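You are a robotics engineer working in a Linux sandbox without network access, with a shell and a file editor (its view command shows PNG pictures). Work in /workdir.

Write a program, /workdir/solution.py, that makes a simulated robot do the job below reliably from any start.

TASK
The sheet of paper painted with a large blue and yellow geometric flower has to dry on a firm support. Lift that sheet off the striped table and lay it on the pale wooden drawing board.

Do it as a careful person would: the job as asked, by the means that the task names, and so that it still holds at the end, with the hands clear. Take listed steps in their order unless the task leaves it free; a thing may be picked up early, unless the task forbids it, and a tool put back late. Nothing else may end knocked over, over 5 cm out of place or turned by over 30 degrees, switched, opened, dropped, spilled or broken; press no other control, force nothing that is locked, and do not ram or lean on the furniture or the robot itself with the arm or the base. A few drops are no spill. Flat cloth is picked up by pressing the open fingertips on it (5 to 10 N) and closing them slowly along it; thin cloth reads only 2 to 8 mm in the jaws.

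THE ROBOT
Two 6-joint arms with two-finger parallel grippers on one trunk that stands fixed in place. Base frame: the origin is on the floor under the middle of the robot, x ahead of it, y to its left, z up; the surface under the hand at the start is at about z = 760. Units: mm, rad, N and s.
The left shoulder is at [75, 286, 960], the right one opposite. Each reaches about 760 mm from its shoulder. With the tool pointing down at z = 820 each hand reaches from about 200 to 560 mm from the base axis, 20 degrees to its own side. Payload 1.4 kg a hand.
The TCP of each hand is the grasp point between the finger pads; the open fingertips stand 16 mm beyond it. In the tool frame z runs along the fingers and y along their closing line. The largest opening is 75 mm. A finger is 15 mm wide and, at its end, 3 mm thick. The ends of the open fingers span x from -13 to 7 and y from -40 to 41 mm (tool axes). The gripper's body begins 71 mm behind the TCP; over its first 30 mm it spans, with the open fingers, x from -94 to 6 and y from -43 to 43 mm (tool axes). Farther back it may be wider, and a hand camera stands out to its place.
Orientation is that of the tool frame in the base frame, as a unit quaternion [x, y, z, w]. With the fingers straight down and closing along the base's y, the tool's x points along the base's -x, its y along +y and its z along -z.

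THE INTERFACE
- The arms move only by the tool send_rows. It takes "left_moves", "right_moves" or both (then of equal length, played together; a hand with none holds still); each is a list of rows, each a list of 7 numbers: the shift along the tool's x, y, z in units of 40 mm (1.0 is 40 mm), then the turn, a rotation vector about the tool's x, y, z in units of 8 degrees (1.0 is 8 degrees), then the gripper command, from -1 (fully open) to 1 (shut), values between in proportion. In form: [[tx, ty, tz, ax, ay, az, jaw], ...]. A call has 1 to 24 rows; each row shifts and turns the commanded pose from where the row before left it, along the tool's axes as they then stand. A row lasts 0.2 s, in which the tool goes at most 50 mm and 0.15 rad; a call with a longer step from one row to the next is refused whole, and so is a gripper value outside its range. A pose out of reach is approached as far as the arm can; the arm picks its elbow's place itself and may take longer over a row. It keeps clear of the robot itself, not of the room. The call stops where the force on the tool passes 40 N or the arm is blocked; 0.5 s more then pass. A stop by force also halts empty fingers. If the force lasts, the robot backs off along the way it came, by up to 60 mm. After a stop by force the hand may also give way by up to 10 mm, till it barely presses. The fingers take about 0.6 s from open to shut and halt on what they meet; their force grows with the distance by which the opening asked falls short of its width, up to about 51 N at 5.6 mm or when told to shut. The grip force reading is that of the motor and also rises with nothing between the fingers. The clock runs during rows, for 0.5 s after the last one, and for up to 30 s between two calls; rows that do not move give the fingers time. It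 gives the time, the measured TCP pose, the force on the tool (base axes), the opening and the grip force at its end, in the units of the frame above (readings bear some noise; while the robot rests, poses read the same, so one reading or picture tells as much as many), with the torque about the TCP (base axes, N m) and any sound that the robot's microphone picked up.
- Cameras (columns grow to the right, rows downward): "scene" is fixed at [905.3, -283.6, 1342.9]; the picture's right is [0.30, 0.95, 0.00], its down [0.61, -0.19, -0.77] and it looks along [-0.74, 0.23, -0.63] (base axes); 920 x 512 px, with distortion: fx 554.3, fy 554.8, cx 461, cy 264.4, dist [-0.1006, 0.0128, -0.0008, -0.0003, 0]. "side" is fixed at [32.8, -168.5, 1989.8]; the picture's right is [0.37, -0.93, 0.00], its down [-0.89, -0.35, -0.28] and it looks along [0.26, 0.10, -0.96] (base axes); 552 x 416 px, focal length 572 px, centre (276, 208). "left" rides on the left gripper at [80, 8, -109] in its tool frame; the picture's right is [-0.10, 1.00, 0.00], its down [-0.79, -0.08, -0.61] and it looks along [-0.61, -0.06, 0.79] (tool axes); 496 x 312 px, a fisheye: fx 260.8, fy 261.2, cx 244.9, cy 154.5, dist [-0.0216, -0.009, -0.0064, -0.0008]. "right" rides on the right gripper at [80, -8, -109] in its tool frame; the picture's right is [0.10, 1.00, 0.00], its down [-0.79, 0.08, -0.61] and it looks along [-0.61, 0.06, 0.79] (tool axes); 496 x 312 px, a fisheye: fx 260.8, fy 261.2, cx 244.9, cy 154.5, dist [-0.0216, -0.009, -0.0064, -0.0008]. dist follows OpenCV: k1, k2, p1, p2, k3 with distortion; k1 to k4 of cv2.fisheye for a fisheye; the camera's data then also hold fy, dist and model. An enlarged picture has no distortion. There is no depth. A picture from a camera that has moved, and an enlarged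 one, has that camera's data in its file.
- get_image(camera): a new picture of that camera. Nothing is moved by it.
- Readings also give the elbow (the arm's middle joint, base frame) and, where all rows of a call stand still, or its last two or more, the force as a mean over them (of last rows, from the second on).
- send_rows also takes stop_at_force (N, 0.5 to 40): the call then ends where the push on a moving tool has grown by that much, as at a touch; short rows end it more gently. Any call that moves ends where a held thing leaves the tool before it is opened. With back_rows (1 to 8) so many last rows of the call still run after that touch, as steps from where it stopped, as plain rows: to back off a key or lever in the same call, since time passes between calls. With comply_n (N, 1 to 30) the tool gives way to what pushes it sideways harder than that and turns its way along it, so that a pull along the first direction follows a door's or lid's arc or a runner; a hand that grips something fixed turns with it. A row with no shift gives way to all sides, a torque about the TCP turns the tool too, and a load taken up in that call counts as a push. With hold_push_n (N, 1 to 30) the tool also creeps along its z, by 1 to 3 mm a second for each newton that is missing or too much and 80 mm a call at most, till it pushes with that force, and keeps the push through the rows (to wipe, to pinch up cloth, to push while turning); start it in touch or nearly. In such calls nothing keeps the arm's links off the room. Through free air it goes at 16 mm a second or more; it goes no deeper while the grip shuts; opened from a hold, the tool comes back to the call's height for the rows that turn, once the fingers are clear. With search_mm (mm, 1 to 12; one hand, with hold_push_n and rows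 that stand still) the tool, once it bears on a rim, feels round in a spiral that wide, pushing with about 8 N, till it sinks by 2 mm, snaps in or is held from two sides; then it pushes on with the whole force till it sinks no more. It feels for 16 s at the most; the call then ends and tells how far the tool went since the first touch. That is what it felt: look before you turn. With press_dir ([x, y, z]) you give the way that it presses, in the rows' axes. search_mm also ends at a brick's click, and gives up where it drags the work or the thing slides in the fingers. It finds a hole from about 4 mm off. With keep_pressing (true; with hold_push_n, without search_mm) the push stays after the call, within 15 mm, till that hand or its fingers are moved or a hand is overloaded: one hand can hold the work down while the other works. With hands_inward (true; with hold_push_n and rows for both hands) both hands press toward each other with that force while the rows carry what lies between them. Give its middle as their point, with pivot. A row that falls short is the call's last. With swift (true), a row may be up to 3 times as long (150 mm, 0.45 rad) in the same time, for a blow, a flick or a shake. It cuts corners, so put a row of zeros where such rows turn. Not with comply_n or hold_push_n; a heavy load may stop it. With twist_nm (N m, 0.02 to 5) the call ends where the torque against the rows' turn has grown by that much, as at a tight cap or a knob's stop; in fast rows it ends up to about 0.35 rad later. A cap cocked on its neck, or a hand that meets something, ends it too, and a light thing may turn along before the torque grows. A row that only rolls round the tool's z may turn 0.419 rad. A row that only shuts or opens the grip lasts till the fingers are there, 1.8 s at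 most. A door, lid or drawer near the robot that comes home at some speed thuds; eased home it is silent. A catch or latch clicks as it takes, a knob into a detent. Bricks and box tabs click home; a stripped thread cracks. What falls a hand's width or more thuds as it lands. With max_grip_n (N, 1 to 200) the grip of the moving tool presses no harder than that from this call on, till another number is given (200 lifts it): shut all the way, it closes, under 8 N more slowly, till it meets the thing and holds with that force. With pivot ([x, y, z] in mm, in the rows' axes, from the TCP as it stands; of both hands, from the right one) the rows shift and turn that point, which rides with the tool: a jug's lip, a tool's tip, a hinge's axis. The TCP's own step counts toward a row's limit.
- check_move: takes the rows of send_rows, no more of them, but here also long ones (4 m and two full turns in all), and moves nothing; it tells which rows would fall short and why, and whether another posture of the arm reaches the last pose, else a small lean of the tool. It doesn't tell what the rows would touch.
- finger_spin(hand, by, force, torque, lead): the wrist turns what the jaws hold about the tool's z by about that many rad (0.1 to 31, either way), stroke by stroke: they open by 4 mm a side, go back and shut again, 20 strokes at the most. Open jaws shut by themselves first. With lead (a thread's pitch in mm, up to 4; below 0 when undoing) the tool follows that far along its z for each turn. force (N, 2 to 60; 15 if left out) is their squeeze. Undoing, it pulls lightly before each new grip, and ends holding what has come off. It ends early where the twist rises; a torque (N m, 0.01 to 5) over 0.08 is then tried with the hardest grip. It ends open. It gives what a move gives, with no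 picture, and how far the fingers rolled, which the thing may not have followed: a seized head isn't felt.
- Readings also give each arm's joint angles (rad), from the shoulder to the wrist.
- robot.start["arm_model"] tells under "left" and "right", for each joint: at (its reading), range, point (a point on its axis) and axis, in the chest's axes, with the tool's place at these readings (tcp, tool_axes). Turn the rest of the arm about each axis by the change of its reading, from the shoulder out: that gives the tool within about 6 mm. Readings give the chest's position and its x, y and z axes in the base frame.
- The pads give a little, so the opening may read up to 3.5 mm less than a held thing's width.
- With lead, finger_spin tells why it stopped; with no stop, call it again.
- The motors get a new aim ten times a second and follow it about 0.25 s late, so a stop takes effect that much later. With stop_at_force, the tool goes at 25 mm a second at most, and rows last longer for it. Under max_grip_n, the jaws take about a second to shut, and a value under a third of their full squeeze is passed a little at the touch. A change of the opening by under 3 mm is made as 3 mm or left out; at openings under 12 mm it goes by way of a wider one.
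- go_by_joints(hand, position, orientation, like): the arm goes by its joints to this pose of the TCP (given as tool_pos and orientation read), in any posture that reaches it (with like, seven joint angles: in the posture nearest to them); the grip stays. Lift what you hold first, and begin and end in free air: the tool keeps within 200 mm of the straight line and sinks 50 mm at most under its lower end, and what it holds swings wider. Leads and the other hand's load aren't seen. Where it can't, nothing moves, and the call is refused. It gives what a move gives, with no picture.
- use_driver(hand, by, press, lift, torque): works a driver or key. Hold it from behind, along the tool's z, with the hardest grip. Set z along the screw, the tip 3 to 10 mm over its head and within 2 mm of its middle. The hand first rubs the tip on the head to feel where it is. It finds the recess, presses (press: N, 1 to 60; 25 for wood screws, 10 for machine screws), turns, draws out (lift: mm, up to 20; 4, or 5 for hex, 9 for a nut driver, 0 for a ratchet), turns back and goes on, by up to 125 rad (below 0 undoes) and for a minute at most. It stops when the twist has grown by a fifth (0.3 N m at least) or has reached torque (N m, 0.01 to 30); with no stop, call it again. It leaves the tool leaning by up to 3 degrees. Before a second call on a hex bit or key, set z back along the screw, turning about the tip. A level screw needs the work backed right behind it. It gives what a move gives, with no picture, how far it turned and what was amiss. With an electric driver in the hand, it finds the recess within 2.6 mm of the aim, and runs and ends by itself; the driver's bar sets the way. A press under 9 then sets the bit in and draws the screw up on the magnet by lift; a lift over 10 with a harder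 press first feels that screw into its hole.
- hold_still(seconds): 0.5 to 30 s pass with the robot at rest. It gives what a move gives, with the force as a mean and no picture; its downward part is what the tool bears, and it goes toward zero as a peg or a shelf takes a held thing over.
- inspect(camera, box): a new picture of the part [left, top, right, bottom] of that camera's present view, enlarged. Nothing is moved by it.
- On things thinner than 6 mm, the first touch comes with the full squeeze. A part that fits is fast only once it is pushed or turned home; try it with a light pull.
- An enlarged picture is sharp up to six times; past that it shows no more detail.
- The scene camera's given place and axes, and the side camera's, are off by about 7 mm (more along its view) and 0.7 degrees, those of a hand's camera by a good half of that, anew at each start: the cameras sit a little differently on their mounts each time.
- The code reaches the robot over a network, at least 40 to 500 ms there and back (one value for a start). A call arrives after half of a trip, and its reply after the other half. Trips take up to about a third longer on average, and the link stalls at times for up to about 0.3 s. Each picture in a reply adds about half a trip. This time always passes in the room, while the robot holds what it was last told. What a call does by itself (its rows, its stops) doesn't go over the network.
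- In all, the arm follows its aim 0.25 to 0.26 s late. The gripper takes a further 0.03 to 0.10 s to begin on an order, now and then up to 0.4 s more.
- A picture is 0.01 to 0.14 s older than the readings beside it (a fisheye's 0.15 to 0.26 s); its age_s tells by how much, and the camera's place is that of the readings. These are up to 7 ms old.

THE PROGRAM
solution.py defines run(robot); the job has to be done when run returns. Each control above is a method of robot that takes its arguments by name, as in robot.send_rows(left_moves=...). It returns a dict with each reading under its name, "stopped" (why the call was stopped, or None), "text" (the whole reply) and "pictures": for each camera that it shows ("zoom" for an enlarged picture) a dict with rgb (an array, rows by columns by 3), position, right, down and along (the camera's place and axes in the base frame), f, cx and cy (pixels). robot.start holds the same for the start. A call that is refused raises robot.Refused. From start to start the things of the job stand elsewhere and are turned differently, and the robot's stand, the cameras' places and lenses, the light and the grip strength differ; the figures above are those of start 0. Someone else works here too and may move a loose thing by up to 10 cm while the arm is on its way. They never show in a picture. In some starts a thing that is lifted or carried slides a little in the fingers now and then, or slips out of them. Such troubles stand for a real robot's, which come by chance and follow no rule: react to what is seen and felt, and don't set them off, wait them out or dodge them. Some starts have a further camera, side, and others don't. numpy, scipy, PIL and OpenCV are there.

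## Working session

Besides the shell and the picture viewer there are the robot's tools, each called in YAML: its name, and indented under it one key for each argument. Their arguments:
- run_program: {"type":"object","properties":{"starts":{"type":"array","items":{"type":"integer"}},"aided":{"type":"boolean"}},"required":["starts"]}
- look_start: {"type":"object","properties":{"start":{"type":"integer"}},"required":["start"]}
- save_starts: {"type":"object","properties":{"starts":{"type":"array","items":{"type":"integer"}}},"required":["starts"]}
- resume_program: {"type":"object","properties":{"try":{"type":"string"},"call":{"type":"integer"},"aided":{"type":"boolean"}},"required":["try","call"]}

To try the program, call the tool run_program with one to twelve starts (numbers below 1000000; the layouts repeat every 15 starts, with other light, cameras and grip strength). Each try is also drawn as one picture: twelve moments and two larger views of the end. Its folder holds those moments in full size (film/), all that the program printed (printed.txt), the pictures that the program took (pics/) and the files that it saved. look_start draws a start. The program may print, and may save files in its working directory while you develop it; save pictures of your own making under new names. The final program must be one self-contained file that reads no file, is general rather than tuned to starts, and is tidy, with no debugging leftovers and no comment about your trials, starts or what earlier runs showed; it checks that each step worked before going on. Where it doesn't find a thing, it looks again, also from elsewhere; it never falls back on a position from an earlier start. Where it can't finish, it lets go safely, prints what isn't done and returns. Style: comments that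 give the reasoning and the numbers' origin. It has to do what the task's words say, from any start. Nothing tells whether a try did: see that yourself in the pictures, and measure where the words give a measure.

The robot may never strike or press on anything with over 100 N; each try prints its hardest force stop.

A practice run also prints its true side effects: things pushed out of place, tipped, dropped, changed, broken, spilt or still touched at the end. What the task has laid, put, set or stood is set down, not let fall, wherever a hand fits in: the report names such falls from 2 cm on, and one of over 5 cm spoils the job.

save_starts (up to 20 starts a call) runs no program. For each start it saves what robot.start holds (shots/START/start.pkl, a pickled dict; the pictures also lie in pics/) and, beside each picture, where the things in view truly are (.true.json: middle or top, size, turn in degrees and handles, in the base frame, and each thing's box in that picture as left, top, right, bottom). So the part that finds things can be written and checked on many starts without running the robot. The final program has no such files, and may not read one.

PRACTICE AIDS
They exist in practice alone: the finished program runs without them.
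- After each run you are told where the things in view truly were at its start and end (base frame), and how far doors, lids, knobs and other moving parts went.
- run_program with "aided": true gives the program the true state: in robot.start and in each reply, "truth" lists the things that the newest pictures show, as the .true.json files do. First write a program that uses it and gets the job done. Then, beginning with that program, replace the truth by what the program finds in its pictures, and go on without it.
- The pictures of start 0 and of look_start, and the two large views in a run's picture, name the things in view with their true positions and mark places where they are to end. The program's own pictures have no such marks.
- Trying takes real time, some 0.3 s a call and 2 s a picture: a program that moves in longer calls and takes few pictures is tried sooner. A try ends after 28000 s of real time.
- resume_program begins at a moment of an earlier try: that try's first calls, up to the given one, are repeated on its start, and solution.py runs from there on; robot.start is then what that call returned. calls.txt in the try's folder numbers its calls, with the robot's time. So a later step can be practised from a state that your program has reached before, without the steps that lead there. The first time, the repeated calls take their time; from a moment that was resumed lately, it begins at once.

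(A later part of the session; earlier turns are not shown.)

View /workdir/dev/ov0.jpg

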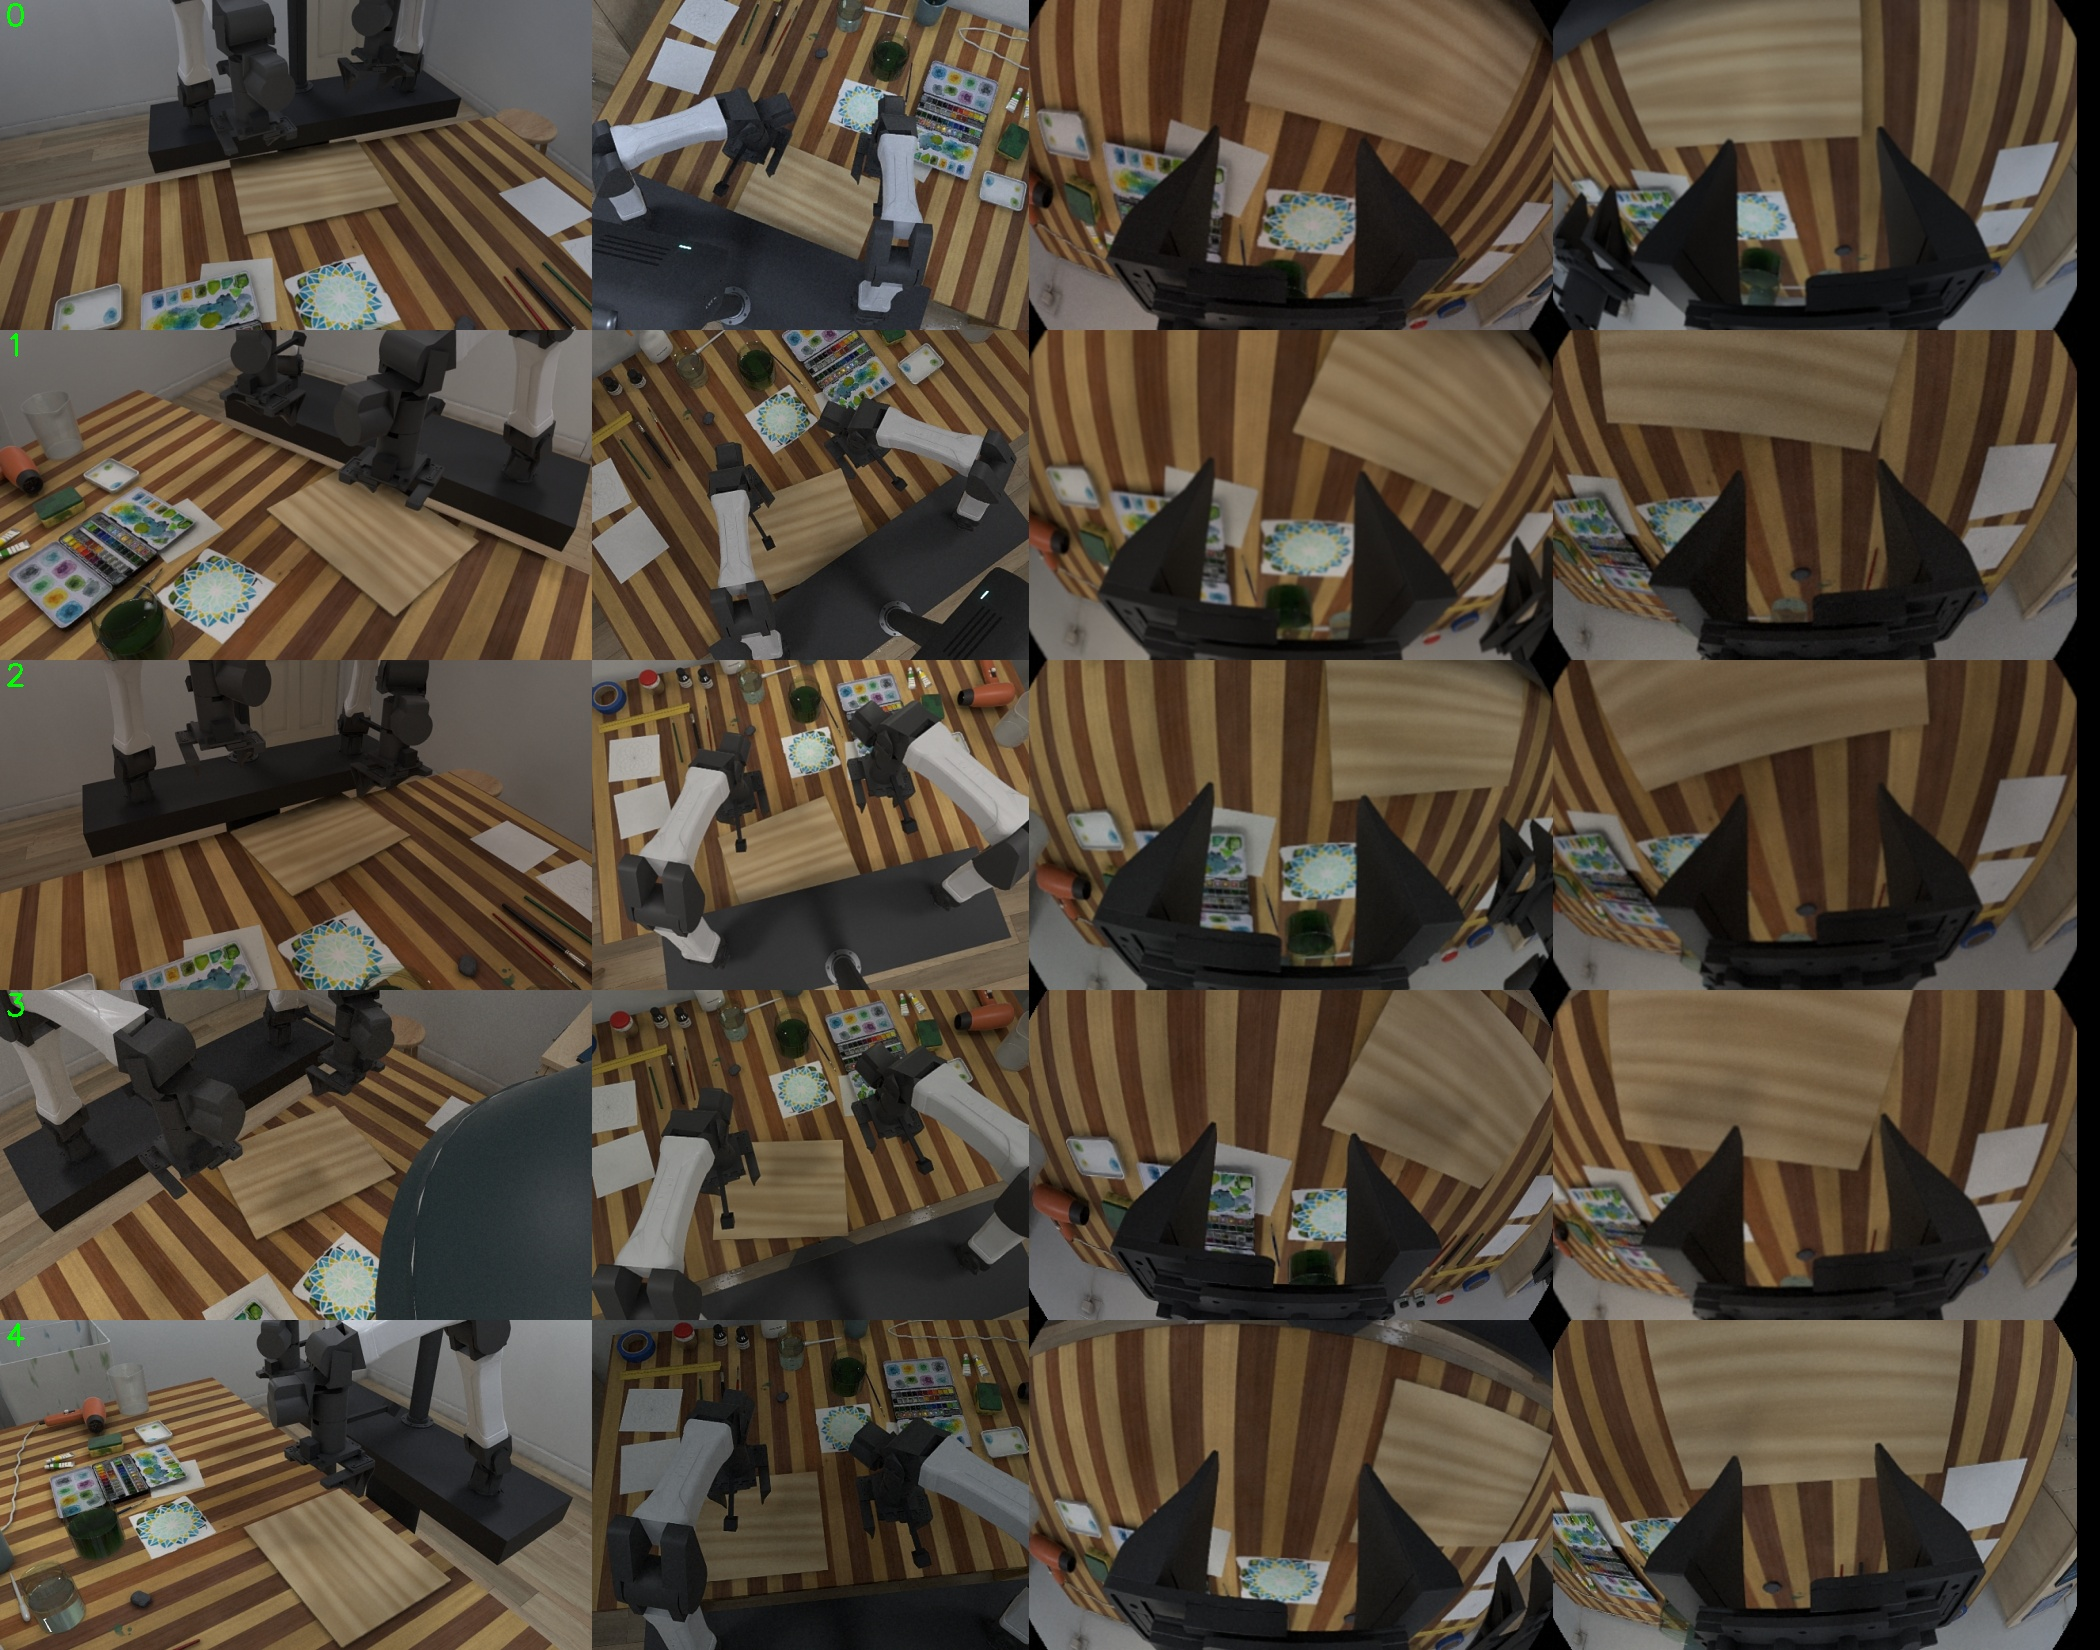

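View /workdir/dev/ov1.jpg

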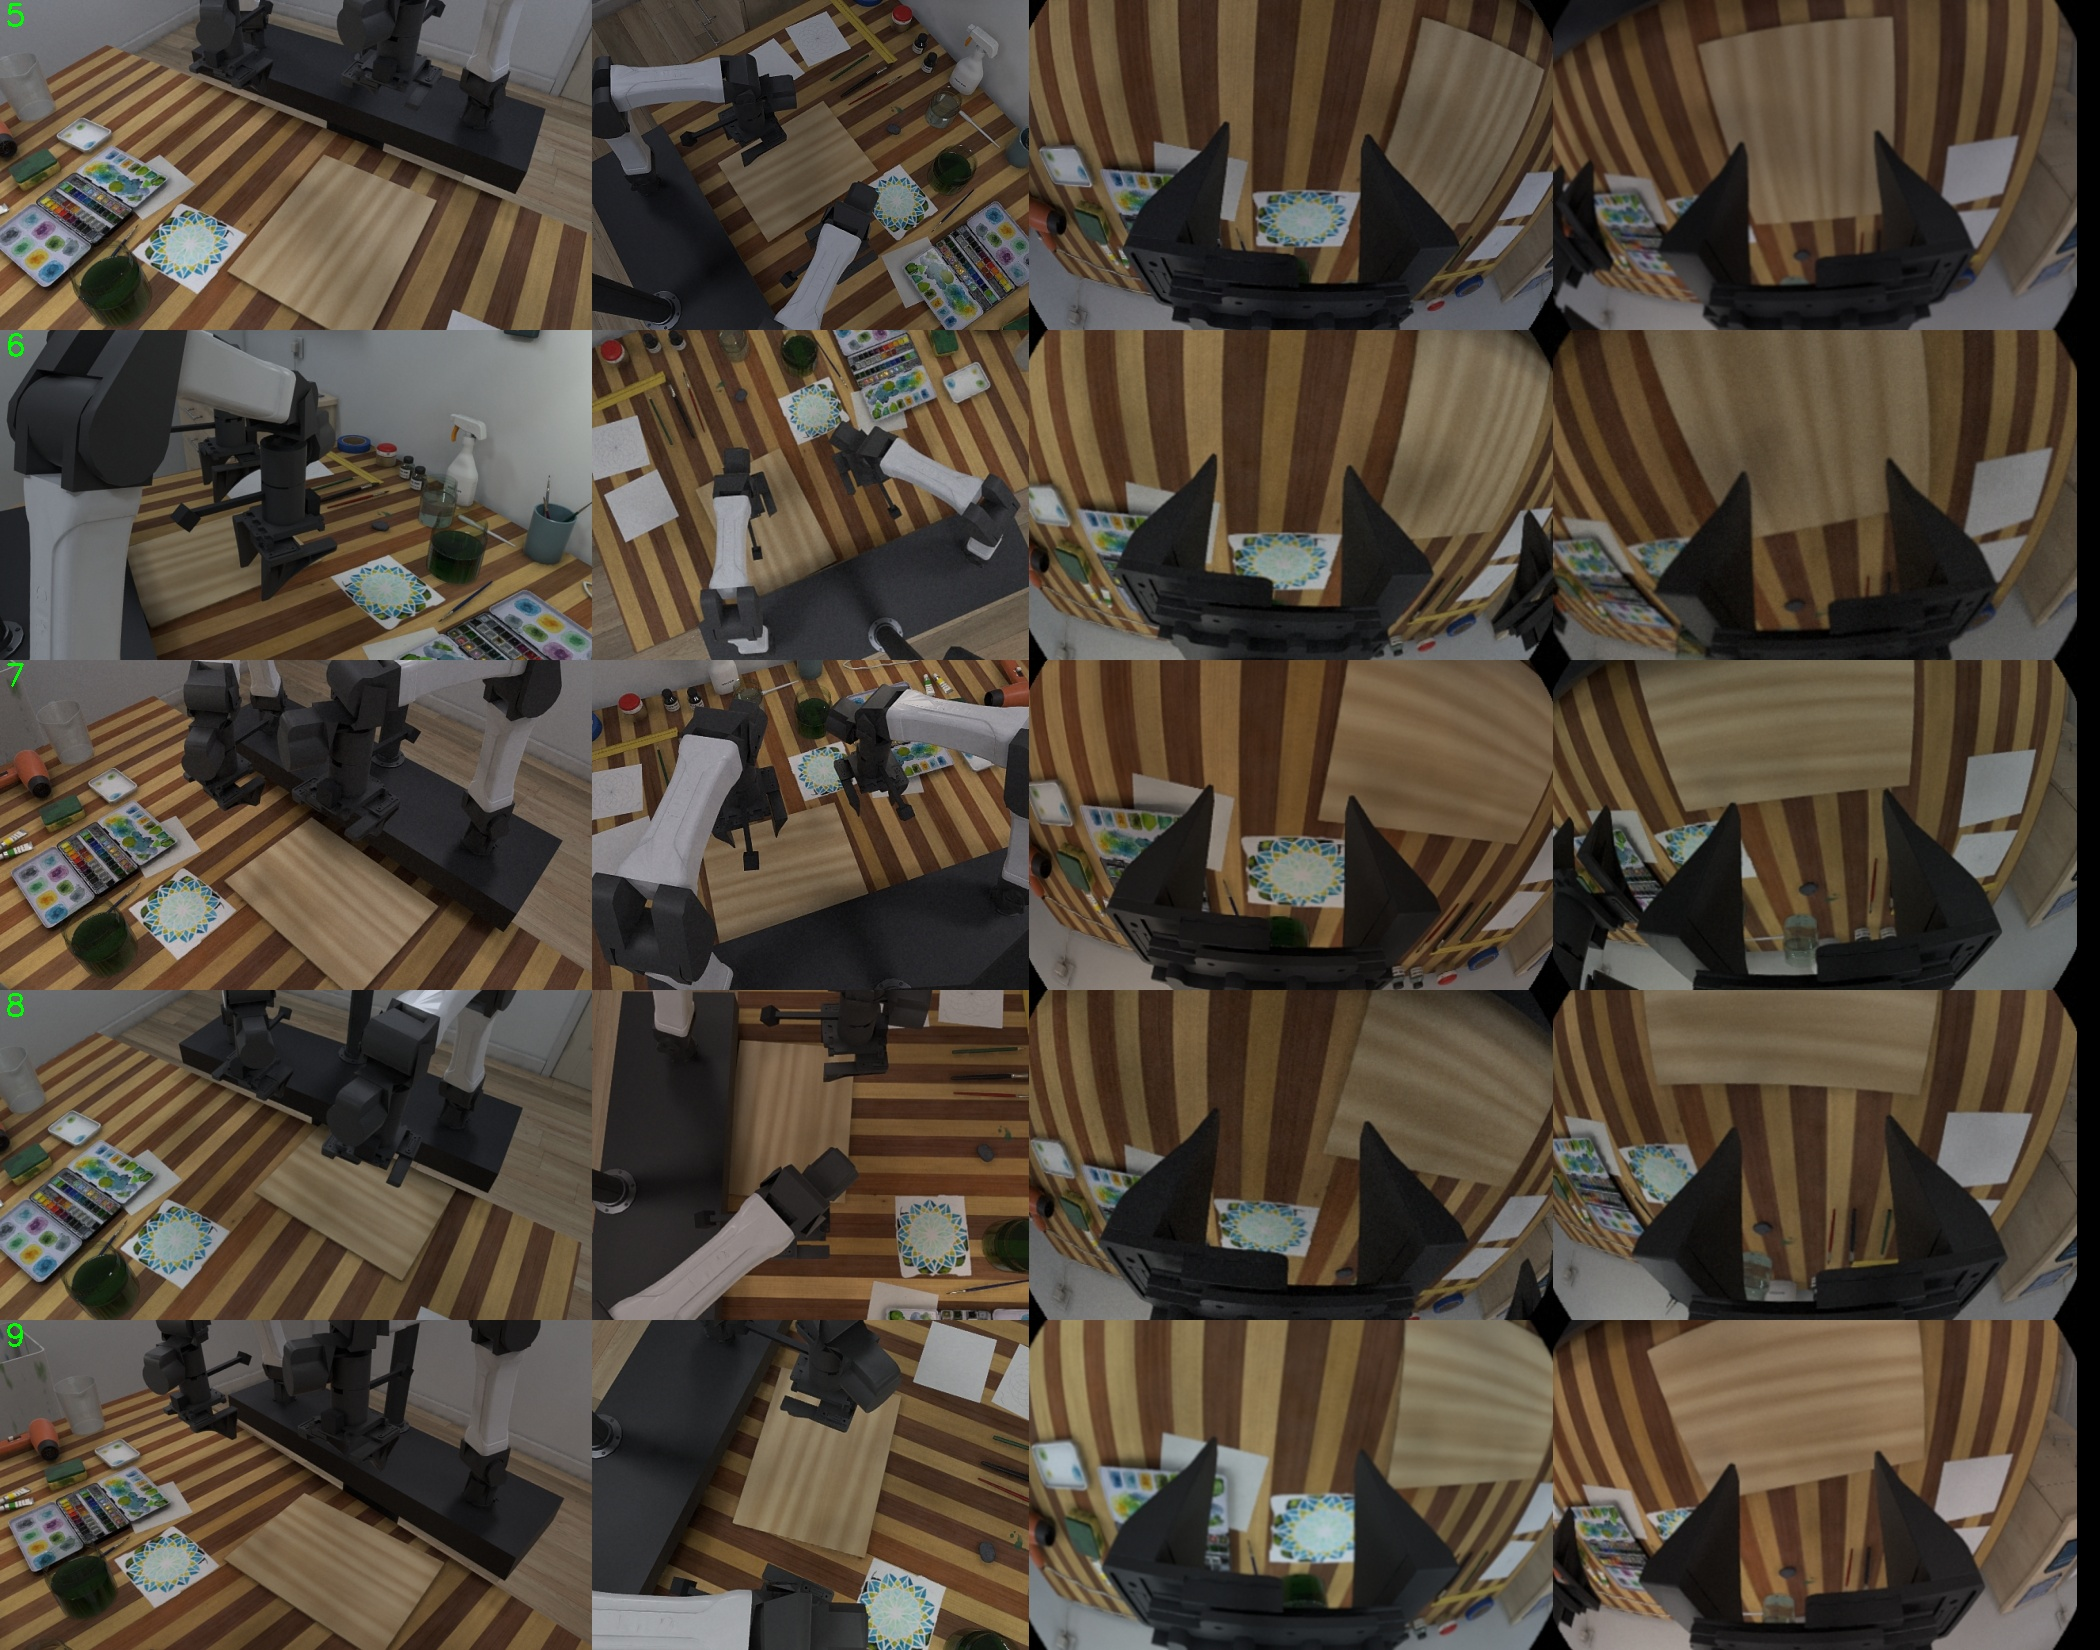

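View /workdir/dev/ov2.jpg

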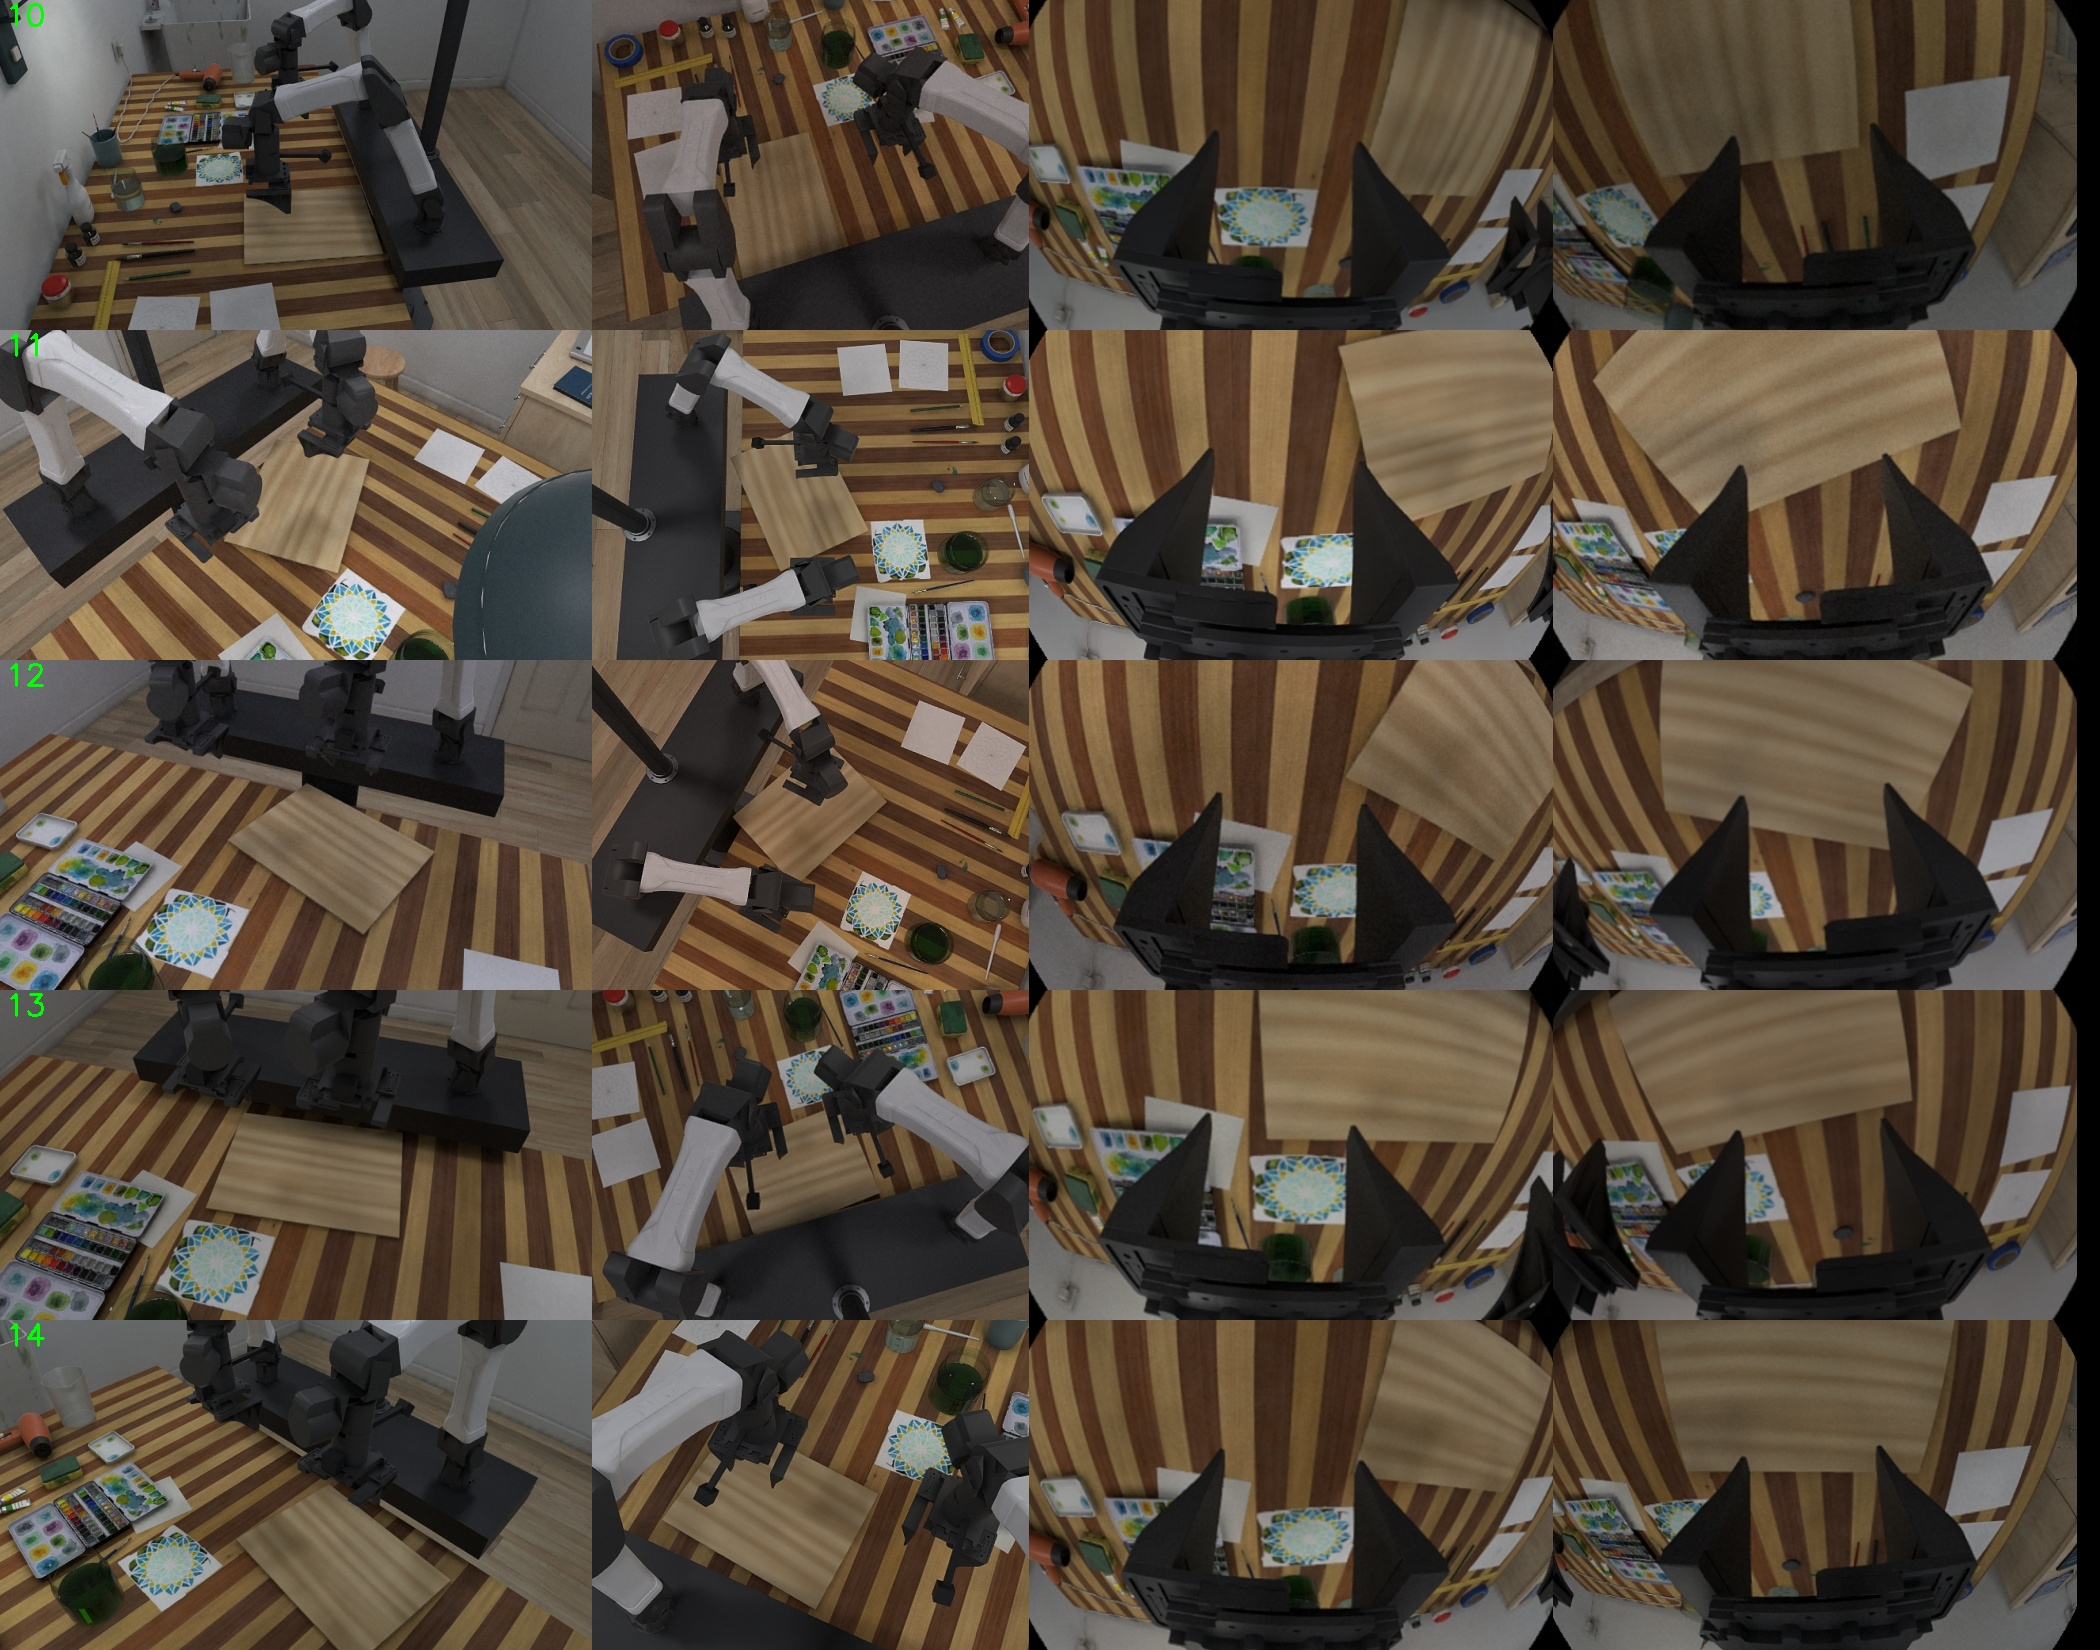

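```bash
cd /workdir; cat > dev/lib0.py <<'E'
import numpy as np, cv2, pickle, json
from scipy.spatial.transform import Rotation as Rot
from scipy.optimize import least_squares

DOWN=np.diag([-1.,1.,-1.])
def rv(v): return Rot.from_rotvec(np.asarray(v,float)).as_matrix()
def tool_R(yaw=0,pitch=0,roll=0):
    """yaw: heading of lean; pitch: fingers lean outward; roll about tool z (deg)"""
    return rv([0,0,np.radians(yaw)])@rv([0,-np.radians(pitch),0])@DOWN@rv([0,0,np.radians(roll)])
class Kin:
    def __init__(s,start,side):
        m=start['arm_model'][side]
        s.at=np.array(m['at']);s.rng=np.array(m['range']);s.pt=np.array(m['point']);s.ax=np.array(m['axis'])
        s.tcp=np.array(m['tcp']);s.R=np.array(m['tool_axes']).T
        s.c=np.array(start['chest position']);s.A=np.array(start['chest axes']).T
        s.free=[i for i in range(7) if s.rng[i,1]>s.rng[i,0]]
    def fk(s,q):
        p=s.tcp.copy();R=s.R.copy()
        for i in reversed(s.free):
            M=rv(s.ax[i]/np.linalg.norm(s.ax[i])*(q[i]-s.at[i]));p=s.pt[i]+M@(p-s.pt[i]);R=M@R
        return s.c+s.A@p,s.A@R
    def ik(s,p,R,q0=None):
        q=np.array(s.at if q0 is None else q0,float)
        def f(x):
            q[s.free]=x;a,B=s.fk(q);return np.r_[a-p,200*Rot.from_matrix(B@R.T).as_rotvec()]
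        r=least_squares(f,np.clip(q[s.free],s.rng[s.free,0]+1e-3,s.rng[s.free,1]-1e-3),bounds=(s.rng[s.free,0],s.rng[s.free,1]))
        q[s.free]=r.x;return q,np.linalg.norm(r.fun)
class Hand:
    def __init__(s,robot,side):
        s.robot=robot;s.side=side;s.r=robot.start;s.p,s.R=s.pose();s.jaw=-1.
    def pose(s):
        return np.array(s.r[s.side+'_tool_pos'],float),Rot.from_quat(s.r[s.side+'_orientation']).as_matrix()
    def rows(s,p,R,jaw,step,turn,n=None):
        w=Rot.from_matrix(s.R.T@R).as_rotvec()
        n=n or max(1,int(np.ceil(max(np.linalg.norm(p-s.p)/step,np.linalg.norm(w)/turn))))
        out=[];Ri=s.R
        for i in range(n):
            out.append([*(Ri.T@(p-s.p)/n/40),*(w/n/np.radians(8)),s.jaw+(jaw-s.jaw)*(i+1)/n]);Ri=Ri@rv(w/n)
        return [[float(x) for x in r] for r in out]
    def send(s,rows,**k):
        for i in range(0,len(rows),24):
            s.r=s.robot.send_rows(**{s.side+'_moves':rows[i:i+24]},**k)
            if s.r['stopped']: break
        return s.r
    def go(s,p=None,R=None,jaw=None,step=35,turn=.12,n=None,**k):
        p=s.p if p is None else np.array(p,float);R=s.R if R is None else R;jaw=s.jaw if jaw is None else jaw
        s.send(s.rows(p,R,jaw,step,turn,n),**k);s.p,s.R,s.jaw=p,R,jaw
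        s.show();return s.r
    def show(s,t=''):
        p,R=s.pose()
        print(t,'t',s.r['clock'],'cmd',s.p.round(1),'meas',p,'dR',np.degrees(Rot.from_matrix(R@s.R.T).as_rotvec()).round(1),'F',s.r[s.side+'_ft_force'],'T',s.r[s.side+'_ft_torque'],'w',s.r[s.side+'_grip_width'],s.r[s.side+'_gripper_force'],'stop',s.r['stopped'],list(s.r.get('pictures',{})))
def truth(r,name):
    T=r.get('truth')
    if isinstance(T,dict): T=T.get('things',T)
    for t in T or []:
        if t['name']==name: return t
E
cat > dev/k1.py <<'E'
import sys; sys.path.insert(0,'dev')
from lib0 import *
d=pickle.load(open('shots/1/start.pkl','rb'))
K=Kin(d,'right')
print(K.fk(d['right_joint angles']),d['right_tool_pos'])
for P in [(480,-70),(530,-70),(580,-70),(593,-70),(643,-70),(530,-150),(580,-150),(375,212),(337,221),(419,163),(267,-72)]:
  yaw=np.degrees(np.arctan2(P[1]+300,P[0]-60))
  for roll in (0,90,-90):
    o=[]
    for pitch in (0,10,20,30,45,60):
        q,e=K.ik(np.array([*P,776.]),tool_R(yaw,pitch,roll)); o.append(f'{pitch}:{e:.0f}/{q[3]:.2f}')
    print(P,roll,*o)
E
python3 dev/k1.py
```

```text
(array([ 303.07171898, -140.25037482,  966.21482427]), array([[-9.99997468e-01,  1.38115027e-04,  2.62478160e-03],
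       [ 2.51006794e-04,  9.99992833e-01,  6.84883214e-03],
       [-2.61748405e-03,  6.85020937e-03, -9.99989187e-01]])) [302.7, -140.1, 966.0]
(480, -70) 0 0:0/0.64 10:0/1.14 20:0/1.47 30:0/1.73 45:0/2.04 60:0/2.26
(480, -70) 90 0:0/1.14 10:0/1.46 20:0/1.72 30:0/1.93 45:0/2.18 60:0/2.32
(480, -70) -90 0:0/1.14 10:0/1.46 20:0/1.72 30:0/1.93 45:0/2.18 60:0/2.32
(530, -70) 0 0:22/0.24 10:0/0.59 20:0/1.13 30:0/1.46 45:0/1.81 60:0/2.05
(530, -70) 90 0:0/0.59 10:0/1.12 20:0/1.45 30:0/1.69 45:0/1.96 60:0/2.12
(530, -70) -90 0:0/0.59 10:0/1.12 20:0/1.44 30:0/1.69 45:0/1.96 60:0/2.12
(580, -70) 0 0:51/0.24 10:24/0.24 20:0/0.52 30:0/1.10 45:0/1.55 60:0/1.82
(580, -70) 90 0:23/0.24 10:0/0.51 20:0/1.09 30:0/1.40 45:0/1.72 60:0/1.90
(580, -70) -90 0:23/0.24 10:0/0.51 20:0/1.09 30:0/1.40 45:0/1.72 60:0/1.90
(593, -70) 0 0:58/0.24 10:31/0.24 20:4/0.24 30:0/0.99 45:0/1.47 60:0/1.75
(593, -70) 90 0:31/0.24 10:4/0.24 20:0/0.97 30:0/1.32 45:0/1.65 60:0/1.84
(593, -70) -90 0:31/0.24 10:4/0.24 20:0/0.97 30:0/1.32 45:0/1.65 60:0/1.84
(643, -70) 0 0:87/0.24 10:60/0.24 20:34/0.24 30:7/0.24 45:0/1.11 60:0/1.47
(643, -70) 90 0:60/0.24 10:34/0.24 20:8/0.24 30:0/0.89 45:0/1.35 60:0/1.57
(643, -70) -90 0:60/0.24 10:34/0.24 20:8/0.24 30:0/0.89 45:0/1.35 60:0/1.57
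(530, -150) 0 0:3/0.24 10:0/1.01 20:0/1.37 30:0/1.64 45:0/1.97 60:0/2.20
(530, -150) 90 0:0/1.01 10:0/1.36 20:0/1.63 30:0/1.86 45:0/2.11 60:0/2.26
(530, -150) -90 0:0/1.01 10:0/1.36 20:0/1.63 30:0/1.86 45:0/2.11 60:0/2.26
(580, -150) 0 0:33/0.24 10:6/0.24 20:0/0.95 30:0/1.33 45:0/1.71 60:0/1.96
(580, -150) 90 0:6/0.24 10:0/0.95 20:0/1.32 30:0/1.58 45:0/1.87 60:0/2.04
(580, -150) -90 0:6/0.24 10:0/0.95 20:0/1.32 30:0/1.58 45:0/1.87 60:0/2.03
(375, 212) 0 0:71/0.24 10:44/0.24 20:17/0.24 30:0/0.72 45:0/1.32 60:0/1.63
(375, 212) 90 0:44/0.24 10:18/0.24 20:0/0.70 30:0/1.15 45:0/1.52 60:0/1.72
(375, 212) -90 0:44/0.24 10:18/0.24 20:0/0.70 30:0/1.15 45:0/1.52 60:0/1.72
(337, 221) 0 0:64/0.24 10:37/0.24 20:10/0.24 30:0/0.88 45:0/1.40 60:0/1.70
(337, 221) 90 0:37/0.24 10:11/0.24 20:0/0.86 30:0/1.24 45:0/1.59 60:0/1.78
(337, 221) -90 0:37/0.24 10:11/0.24 20:0/0.86 30:0/1.24 45:0/1.59 60:0/1.78
(419, 163) 0 0:62/0.24 10:35/0.24 20:8/0.24 30:0/0.93 45:0/1.43 60:0/1.72
(419, 163) 90 0:34/0.24 10:8/0.24 20:0/0.91 30:0/1.28 45:0/1.62 60:0/1.81
(419, 163) -90 0:34/0.24 10:8/0.24 20:0/0.91 30:0/1.28 45:0/1.62 60:0/1.81
(267, -72) 0 0:0/1.96 10:0/2.16 20:0/2.36 30:0/2.54 45:0/2.79 60:0/2.97
(267, -72) 90 0:0/2.16 10:0/2.35 20:0/2.53 30:0/2.69 45:0/2.90 60:14/2.96
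(267, -72) -90 0:0/2.16 10:0/2.35 20:0/2.53 30:0/2.69 45:0/2.90 60:14/2.96
```

```bash
cd /workdir; cat > dev/e1.py <<'E'
def run(robot):
    H=Hand(robot,'right')
    P=truth(robot.start,'flower painting'); print(P)
    c=np.array(P['centre'])
    r=H.go(n=3); print(r['text'])
    H.go(n=3)
    R=tool_R(10,20,0)
    g=np.array([c[0]-50,c[1],760.])
    tip=lambda p,R:p-R@np.array([-3,0,16.])
    H.go(tip(g+[0,0,120],R),R)
    robot.get_image(camera='right'); r=robot.inspect(camera='scene',box=[170,300,400,500]); print(r['text'])
    H.go(tip(g+[0,0,25],R),R,jaw=-0.4)
    robot.get_image(camera='right')
    r=H.go(tip(g+[0,0,-15],R),R,step=4,stop_at_force=5); print(r['text'])
    r=H.go(n=4,hold_push_n=7); print(r['text'])
    r=robot.get_image(camera='right'); print(truth(r,'flower painting'))
    r=H.go(jaw=1,n=16,hold_push_n=7); print(r['text'])
    r=robot.get_image(camera='right'); print(truth(r,'flower painting'))
    robot.inspect(camera='scene',box=[170,300,400,500])
    r=H.go(H.p+[0,0,60],step=10); print(r['text'])
    r=robot.get_image(camera='right'); print(truth(r,'flower painting'))
    robot.inspect(camera='scene',box=[170,300,400,500])
    r=H.go(H.p+[0,0,-50],step=10)
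    r=H.go(jaw=-0.6,n=8)
    r=H.go(H.p+[0,0,100],step=10)
    r=robot.get_image(camera='right'); print(truth(r,'flower painting'))
    robot.inspect(camera='scene',box=[170,300,400,500])
E
cat dev/lib0.py dev/e1.py > solution.py
```

```text
(no output)
```

run_program:
  starts: [7]
  aided: true

```text
start 7: the program ran to its end; ended at 40 s after 21 calls; force stops 0; side effects: none; picture: runs/002_start7/film.png
truly, at the start (base frame, mm): flower painting middle [543.0, -70.0, 761.0], its own corners [[464.0, 12.0, 762.0], [475.0, -156.0, 763.0], [620.0, -150.0, 762.0], [614.0, 15.0, 762.0]], 0% lying open; drawing board middle [306.0, 122.0, 763.0], turned 88.0 degrees; paper towel middle [470.0, -245.0, 760.0], its own corners [[417.0, -164.0, 761.0], [390.0, -301.0, 760.0], [523.0, -327.0, 760.0], [549.0, -189.0, 761.0]], 0% lying open; mixing flap middle [490.0, -315.0, 772.0], turned to 180.0 degrees (shut 0.0, open 180.0); bronze pan middle [561.0, -225.0, 767.0], turned -90.0 degrees; copper pan middle [561.0, -241.0, 767.0], turned -90.0 degrees; deep gold pan middle [561.0, -257.0, 767.0], turned -90.0 degrees; olive pan middle [583.0, -225.0, 767.0], turned -90.0 degrees; pearl pink pan middle [561.0, -273.0, 767.0], turned -90.0 degrees; sap green pan middle [583.0, -241.0, 767.0], turned -90.0 degrees; pale gold pan middle [561.0, -289.0, 767.0], turned -90.0 degrees; forest green pan middle [583.0, -257.0, 767.0], turned -90.0 degrees; indigo pan middle [583.0, -273.0, 767.0], turned -90.0 degrees; bright gold pan middle [561.0, -305.0, 767.0], turned -90.0 degrees; black pan middle [612.0, -225.0, 767.0], turned -90.0 degrees; viridian pan middle [583.0, -289.0, 767.0], turned -90.0 degrees
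truly, at the end (base frame, mm): flower painting middle [547.0, -52.0, 761.0], its own corners [[462.0, 23.0, 762.0], [486.0, -144.0, 763.0], [630.0, -126.0, 762.0], [611.0, 38.0, 762.0]], 0% lying open; drawing board middle [306.0, 122.0, 763.0], turned 88.0 degrees; bronze pan middle [561.0, -225.0, 767.0], turned -90.0 degrees; olive pan middle [583.0, -225.0, 767.0], turned -90.0 degrees; paper towel middle [470.0, -245.0, 760.0], its own corners [[417.0, -164.0, 761.0], [390.0, -301.0, 760.0], [523.0, -327.0, 760.0], [549.0, -189.0, 761.0]], 0% lying open; copper pan middle [561.0, -241.0, 767.0], turned -90.0 degrees; rinsing jar middle [695.0, -89.0, 820.0], turned -86.0 degrees; fine brush middle [650.0, -172.0, 763.0], turned -170.0 degrees; sap green pan middle [583.0, -241.0, 767.0], turned -90.0 degrees; black pan middle [612.0, -225.0, 767.0], turned -90.0 degrees; deep gold pan middle [561.0, -257.0, 767.0], turned -90.0 degrees; forest green pan middle [583.0, -257.0, 767.0], turned -90.0 degrees; empty pan middle [612.0, -241.0, 767.0], turned -90.0 degrees; white pan middle [633.0, -225.0, 767.0], turned -90.0 degrees; pearl pink pan middle [561.0, -273.0, 767.0], turned -90.0 degrees; grey pan middle [633.0, -241.0, 767.0], turned -90.0 degrees
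truly, parts that move: mixing flap turns from 0 (shut) to 180 (open) degrees: 180 at the start, 180 to 180 on the way, 180 at the end
, 0.51, 1.67, 0.309]
right_elbow: [261.1, -189.1, 1120.9]
right joints allow a turn about the tool's z of: [1.745, -2.443]
chest position: [0.0, 0.0, 959.9]
chest axes: [[1.0, 0.0, 0.0002], [0.0, 1.0, 0.0], [-0.0002, 0.0, 1.0]]
{'name': 'flower painting', 'centre': [569.0, -71.0, 761.0], 'corners': [[644.0, -153.0, 762.0], [643.0, 12.0, 762.0], [493.0, 13.0, 762.0], [499.0, -156.0, 763.0]], 'top_z': 763.0, 'own_corners': [[493.0, 13.0, 762.0], [499.0, -156.0, 763.0], [644.0, -153.0, 762.0], [643.0, 12.0, 762.0]], 'lies_open': 0.0}
 t 29.6 cmd [484.8 -71.4 819. ] meas [496.5 -63.6 795.2] dR [0.1 0.8 0.3] F [-0.2, 0.2, -3.8] T [0.04, -0.02, 0.03] w 0.0 12.3 stop None []
clock: 29.6
left_tool_pos: [295.1, 156.1, 1010.0]
left_orientation: [-0.001, 1.0, -0.003, 0.0]
left_ft_force: [-0.1, 0.2, 0.3]
left_ft_torque: [0.01, -0.02, 0.03]
left_grip_width: 74.9
left_gripper_force: 0.1
left_joint angles: [0.473, 0.162, 0.0, 1.531, 1.445, 1.566, 0.475]
left_elbow: [116.1, 271.1, 1221.1]
right_tool_pos: [496.5, -63.6, 795.2]
right_orientation: [-0.088, 0.982, 0.017, 0.166]
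right_ft_force: [-0.2, 0.2, -3.8]
right_ft_torque: [0.04, -0.02, 0.03]
right_grip_width: 0.0
right_gripper_force: 12.3
right_joint angles: [0.503, 0.887, 0.0, 1.288, 0.646, 1.67, 0.307]
right_elbow: [257.1, -192.2, 1127.1]
right joints allow a turn about the tool's z of: [1.745, -2.443]
chest position: [0.2, 0.0, 959.9]
chest axes: [[1.0, 0.0, 0.0], [0.0, 1.0, 0.0], [0.0, 0.0, 1.0]]
{'name': 'flower painting', 'centre': [556.0, -74.0, 761.0], 'corners': [[638.0, -149.0, 762.0], [621.0, 15.0, 762.0], [472.0, 3.0, 762.0], [494.0, -165.0, 763.0]], 'top_z': 763.0, 'own_corners': [[472.0, 3.0, 762.0], [494.0, -165.0, 763.0], [638.0, -149.0, 762.0], [621.0, 15.0, 762.0]], 'lies_open': 0.0}
 t 32.6 cmd [484.8 -71.4 769. ] meas [509.7 -56.5 782.2] dR [ 1.8 -2.2  0.3] F [-0.4, 1.1, 7.5] T [-0.04, 0.14, -0.01] w 0.0 11.8 stop None []
 t 35.8 cmd [484.8 -71.4 769. ] meas [509.6 -56.1 784.4] dR [ 1.8 -2.2  0.3] F [0.0, 0.0, 0.8] T [0.02, 0.04, -0.01] w 59.8 0.1 stop None []
 t 38.7 cmd [484.8 -71.4 869. ] meas [499.5 -64.1 845.5] dR [0.4 0.7 0.1] F [0.1, 0.6, -1.4] T [0.04, -0.03, 0.02] w 59.8 0.0 stop None []
{'name': 'flower painting', 'centre': [547.0, -52.0, 761.0], 'corners': [[630.0, -126.0, 762.0], [611.0, 38.0, 762.0], [462.0, 23.0, 762.0], [486.0, -144.0, 763.0]], 'top_z': 763.0, 'own_corners': [[462.0, 23.0, 762.0], [486.0, -144.0, 763.0], [630.0, -126.0, 762.0], [611.0, 38.0, 762.0]], 'lies_open': 0.0}
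```

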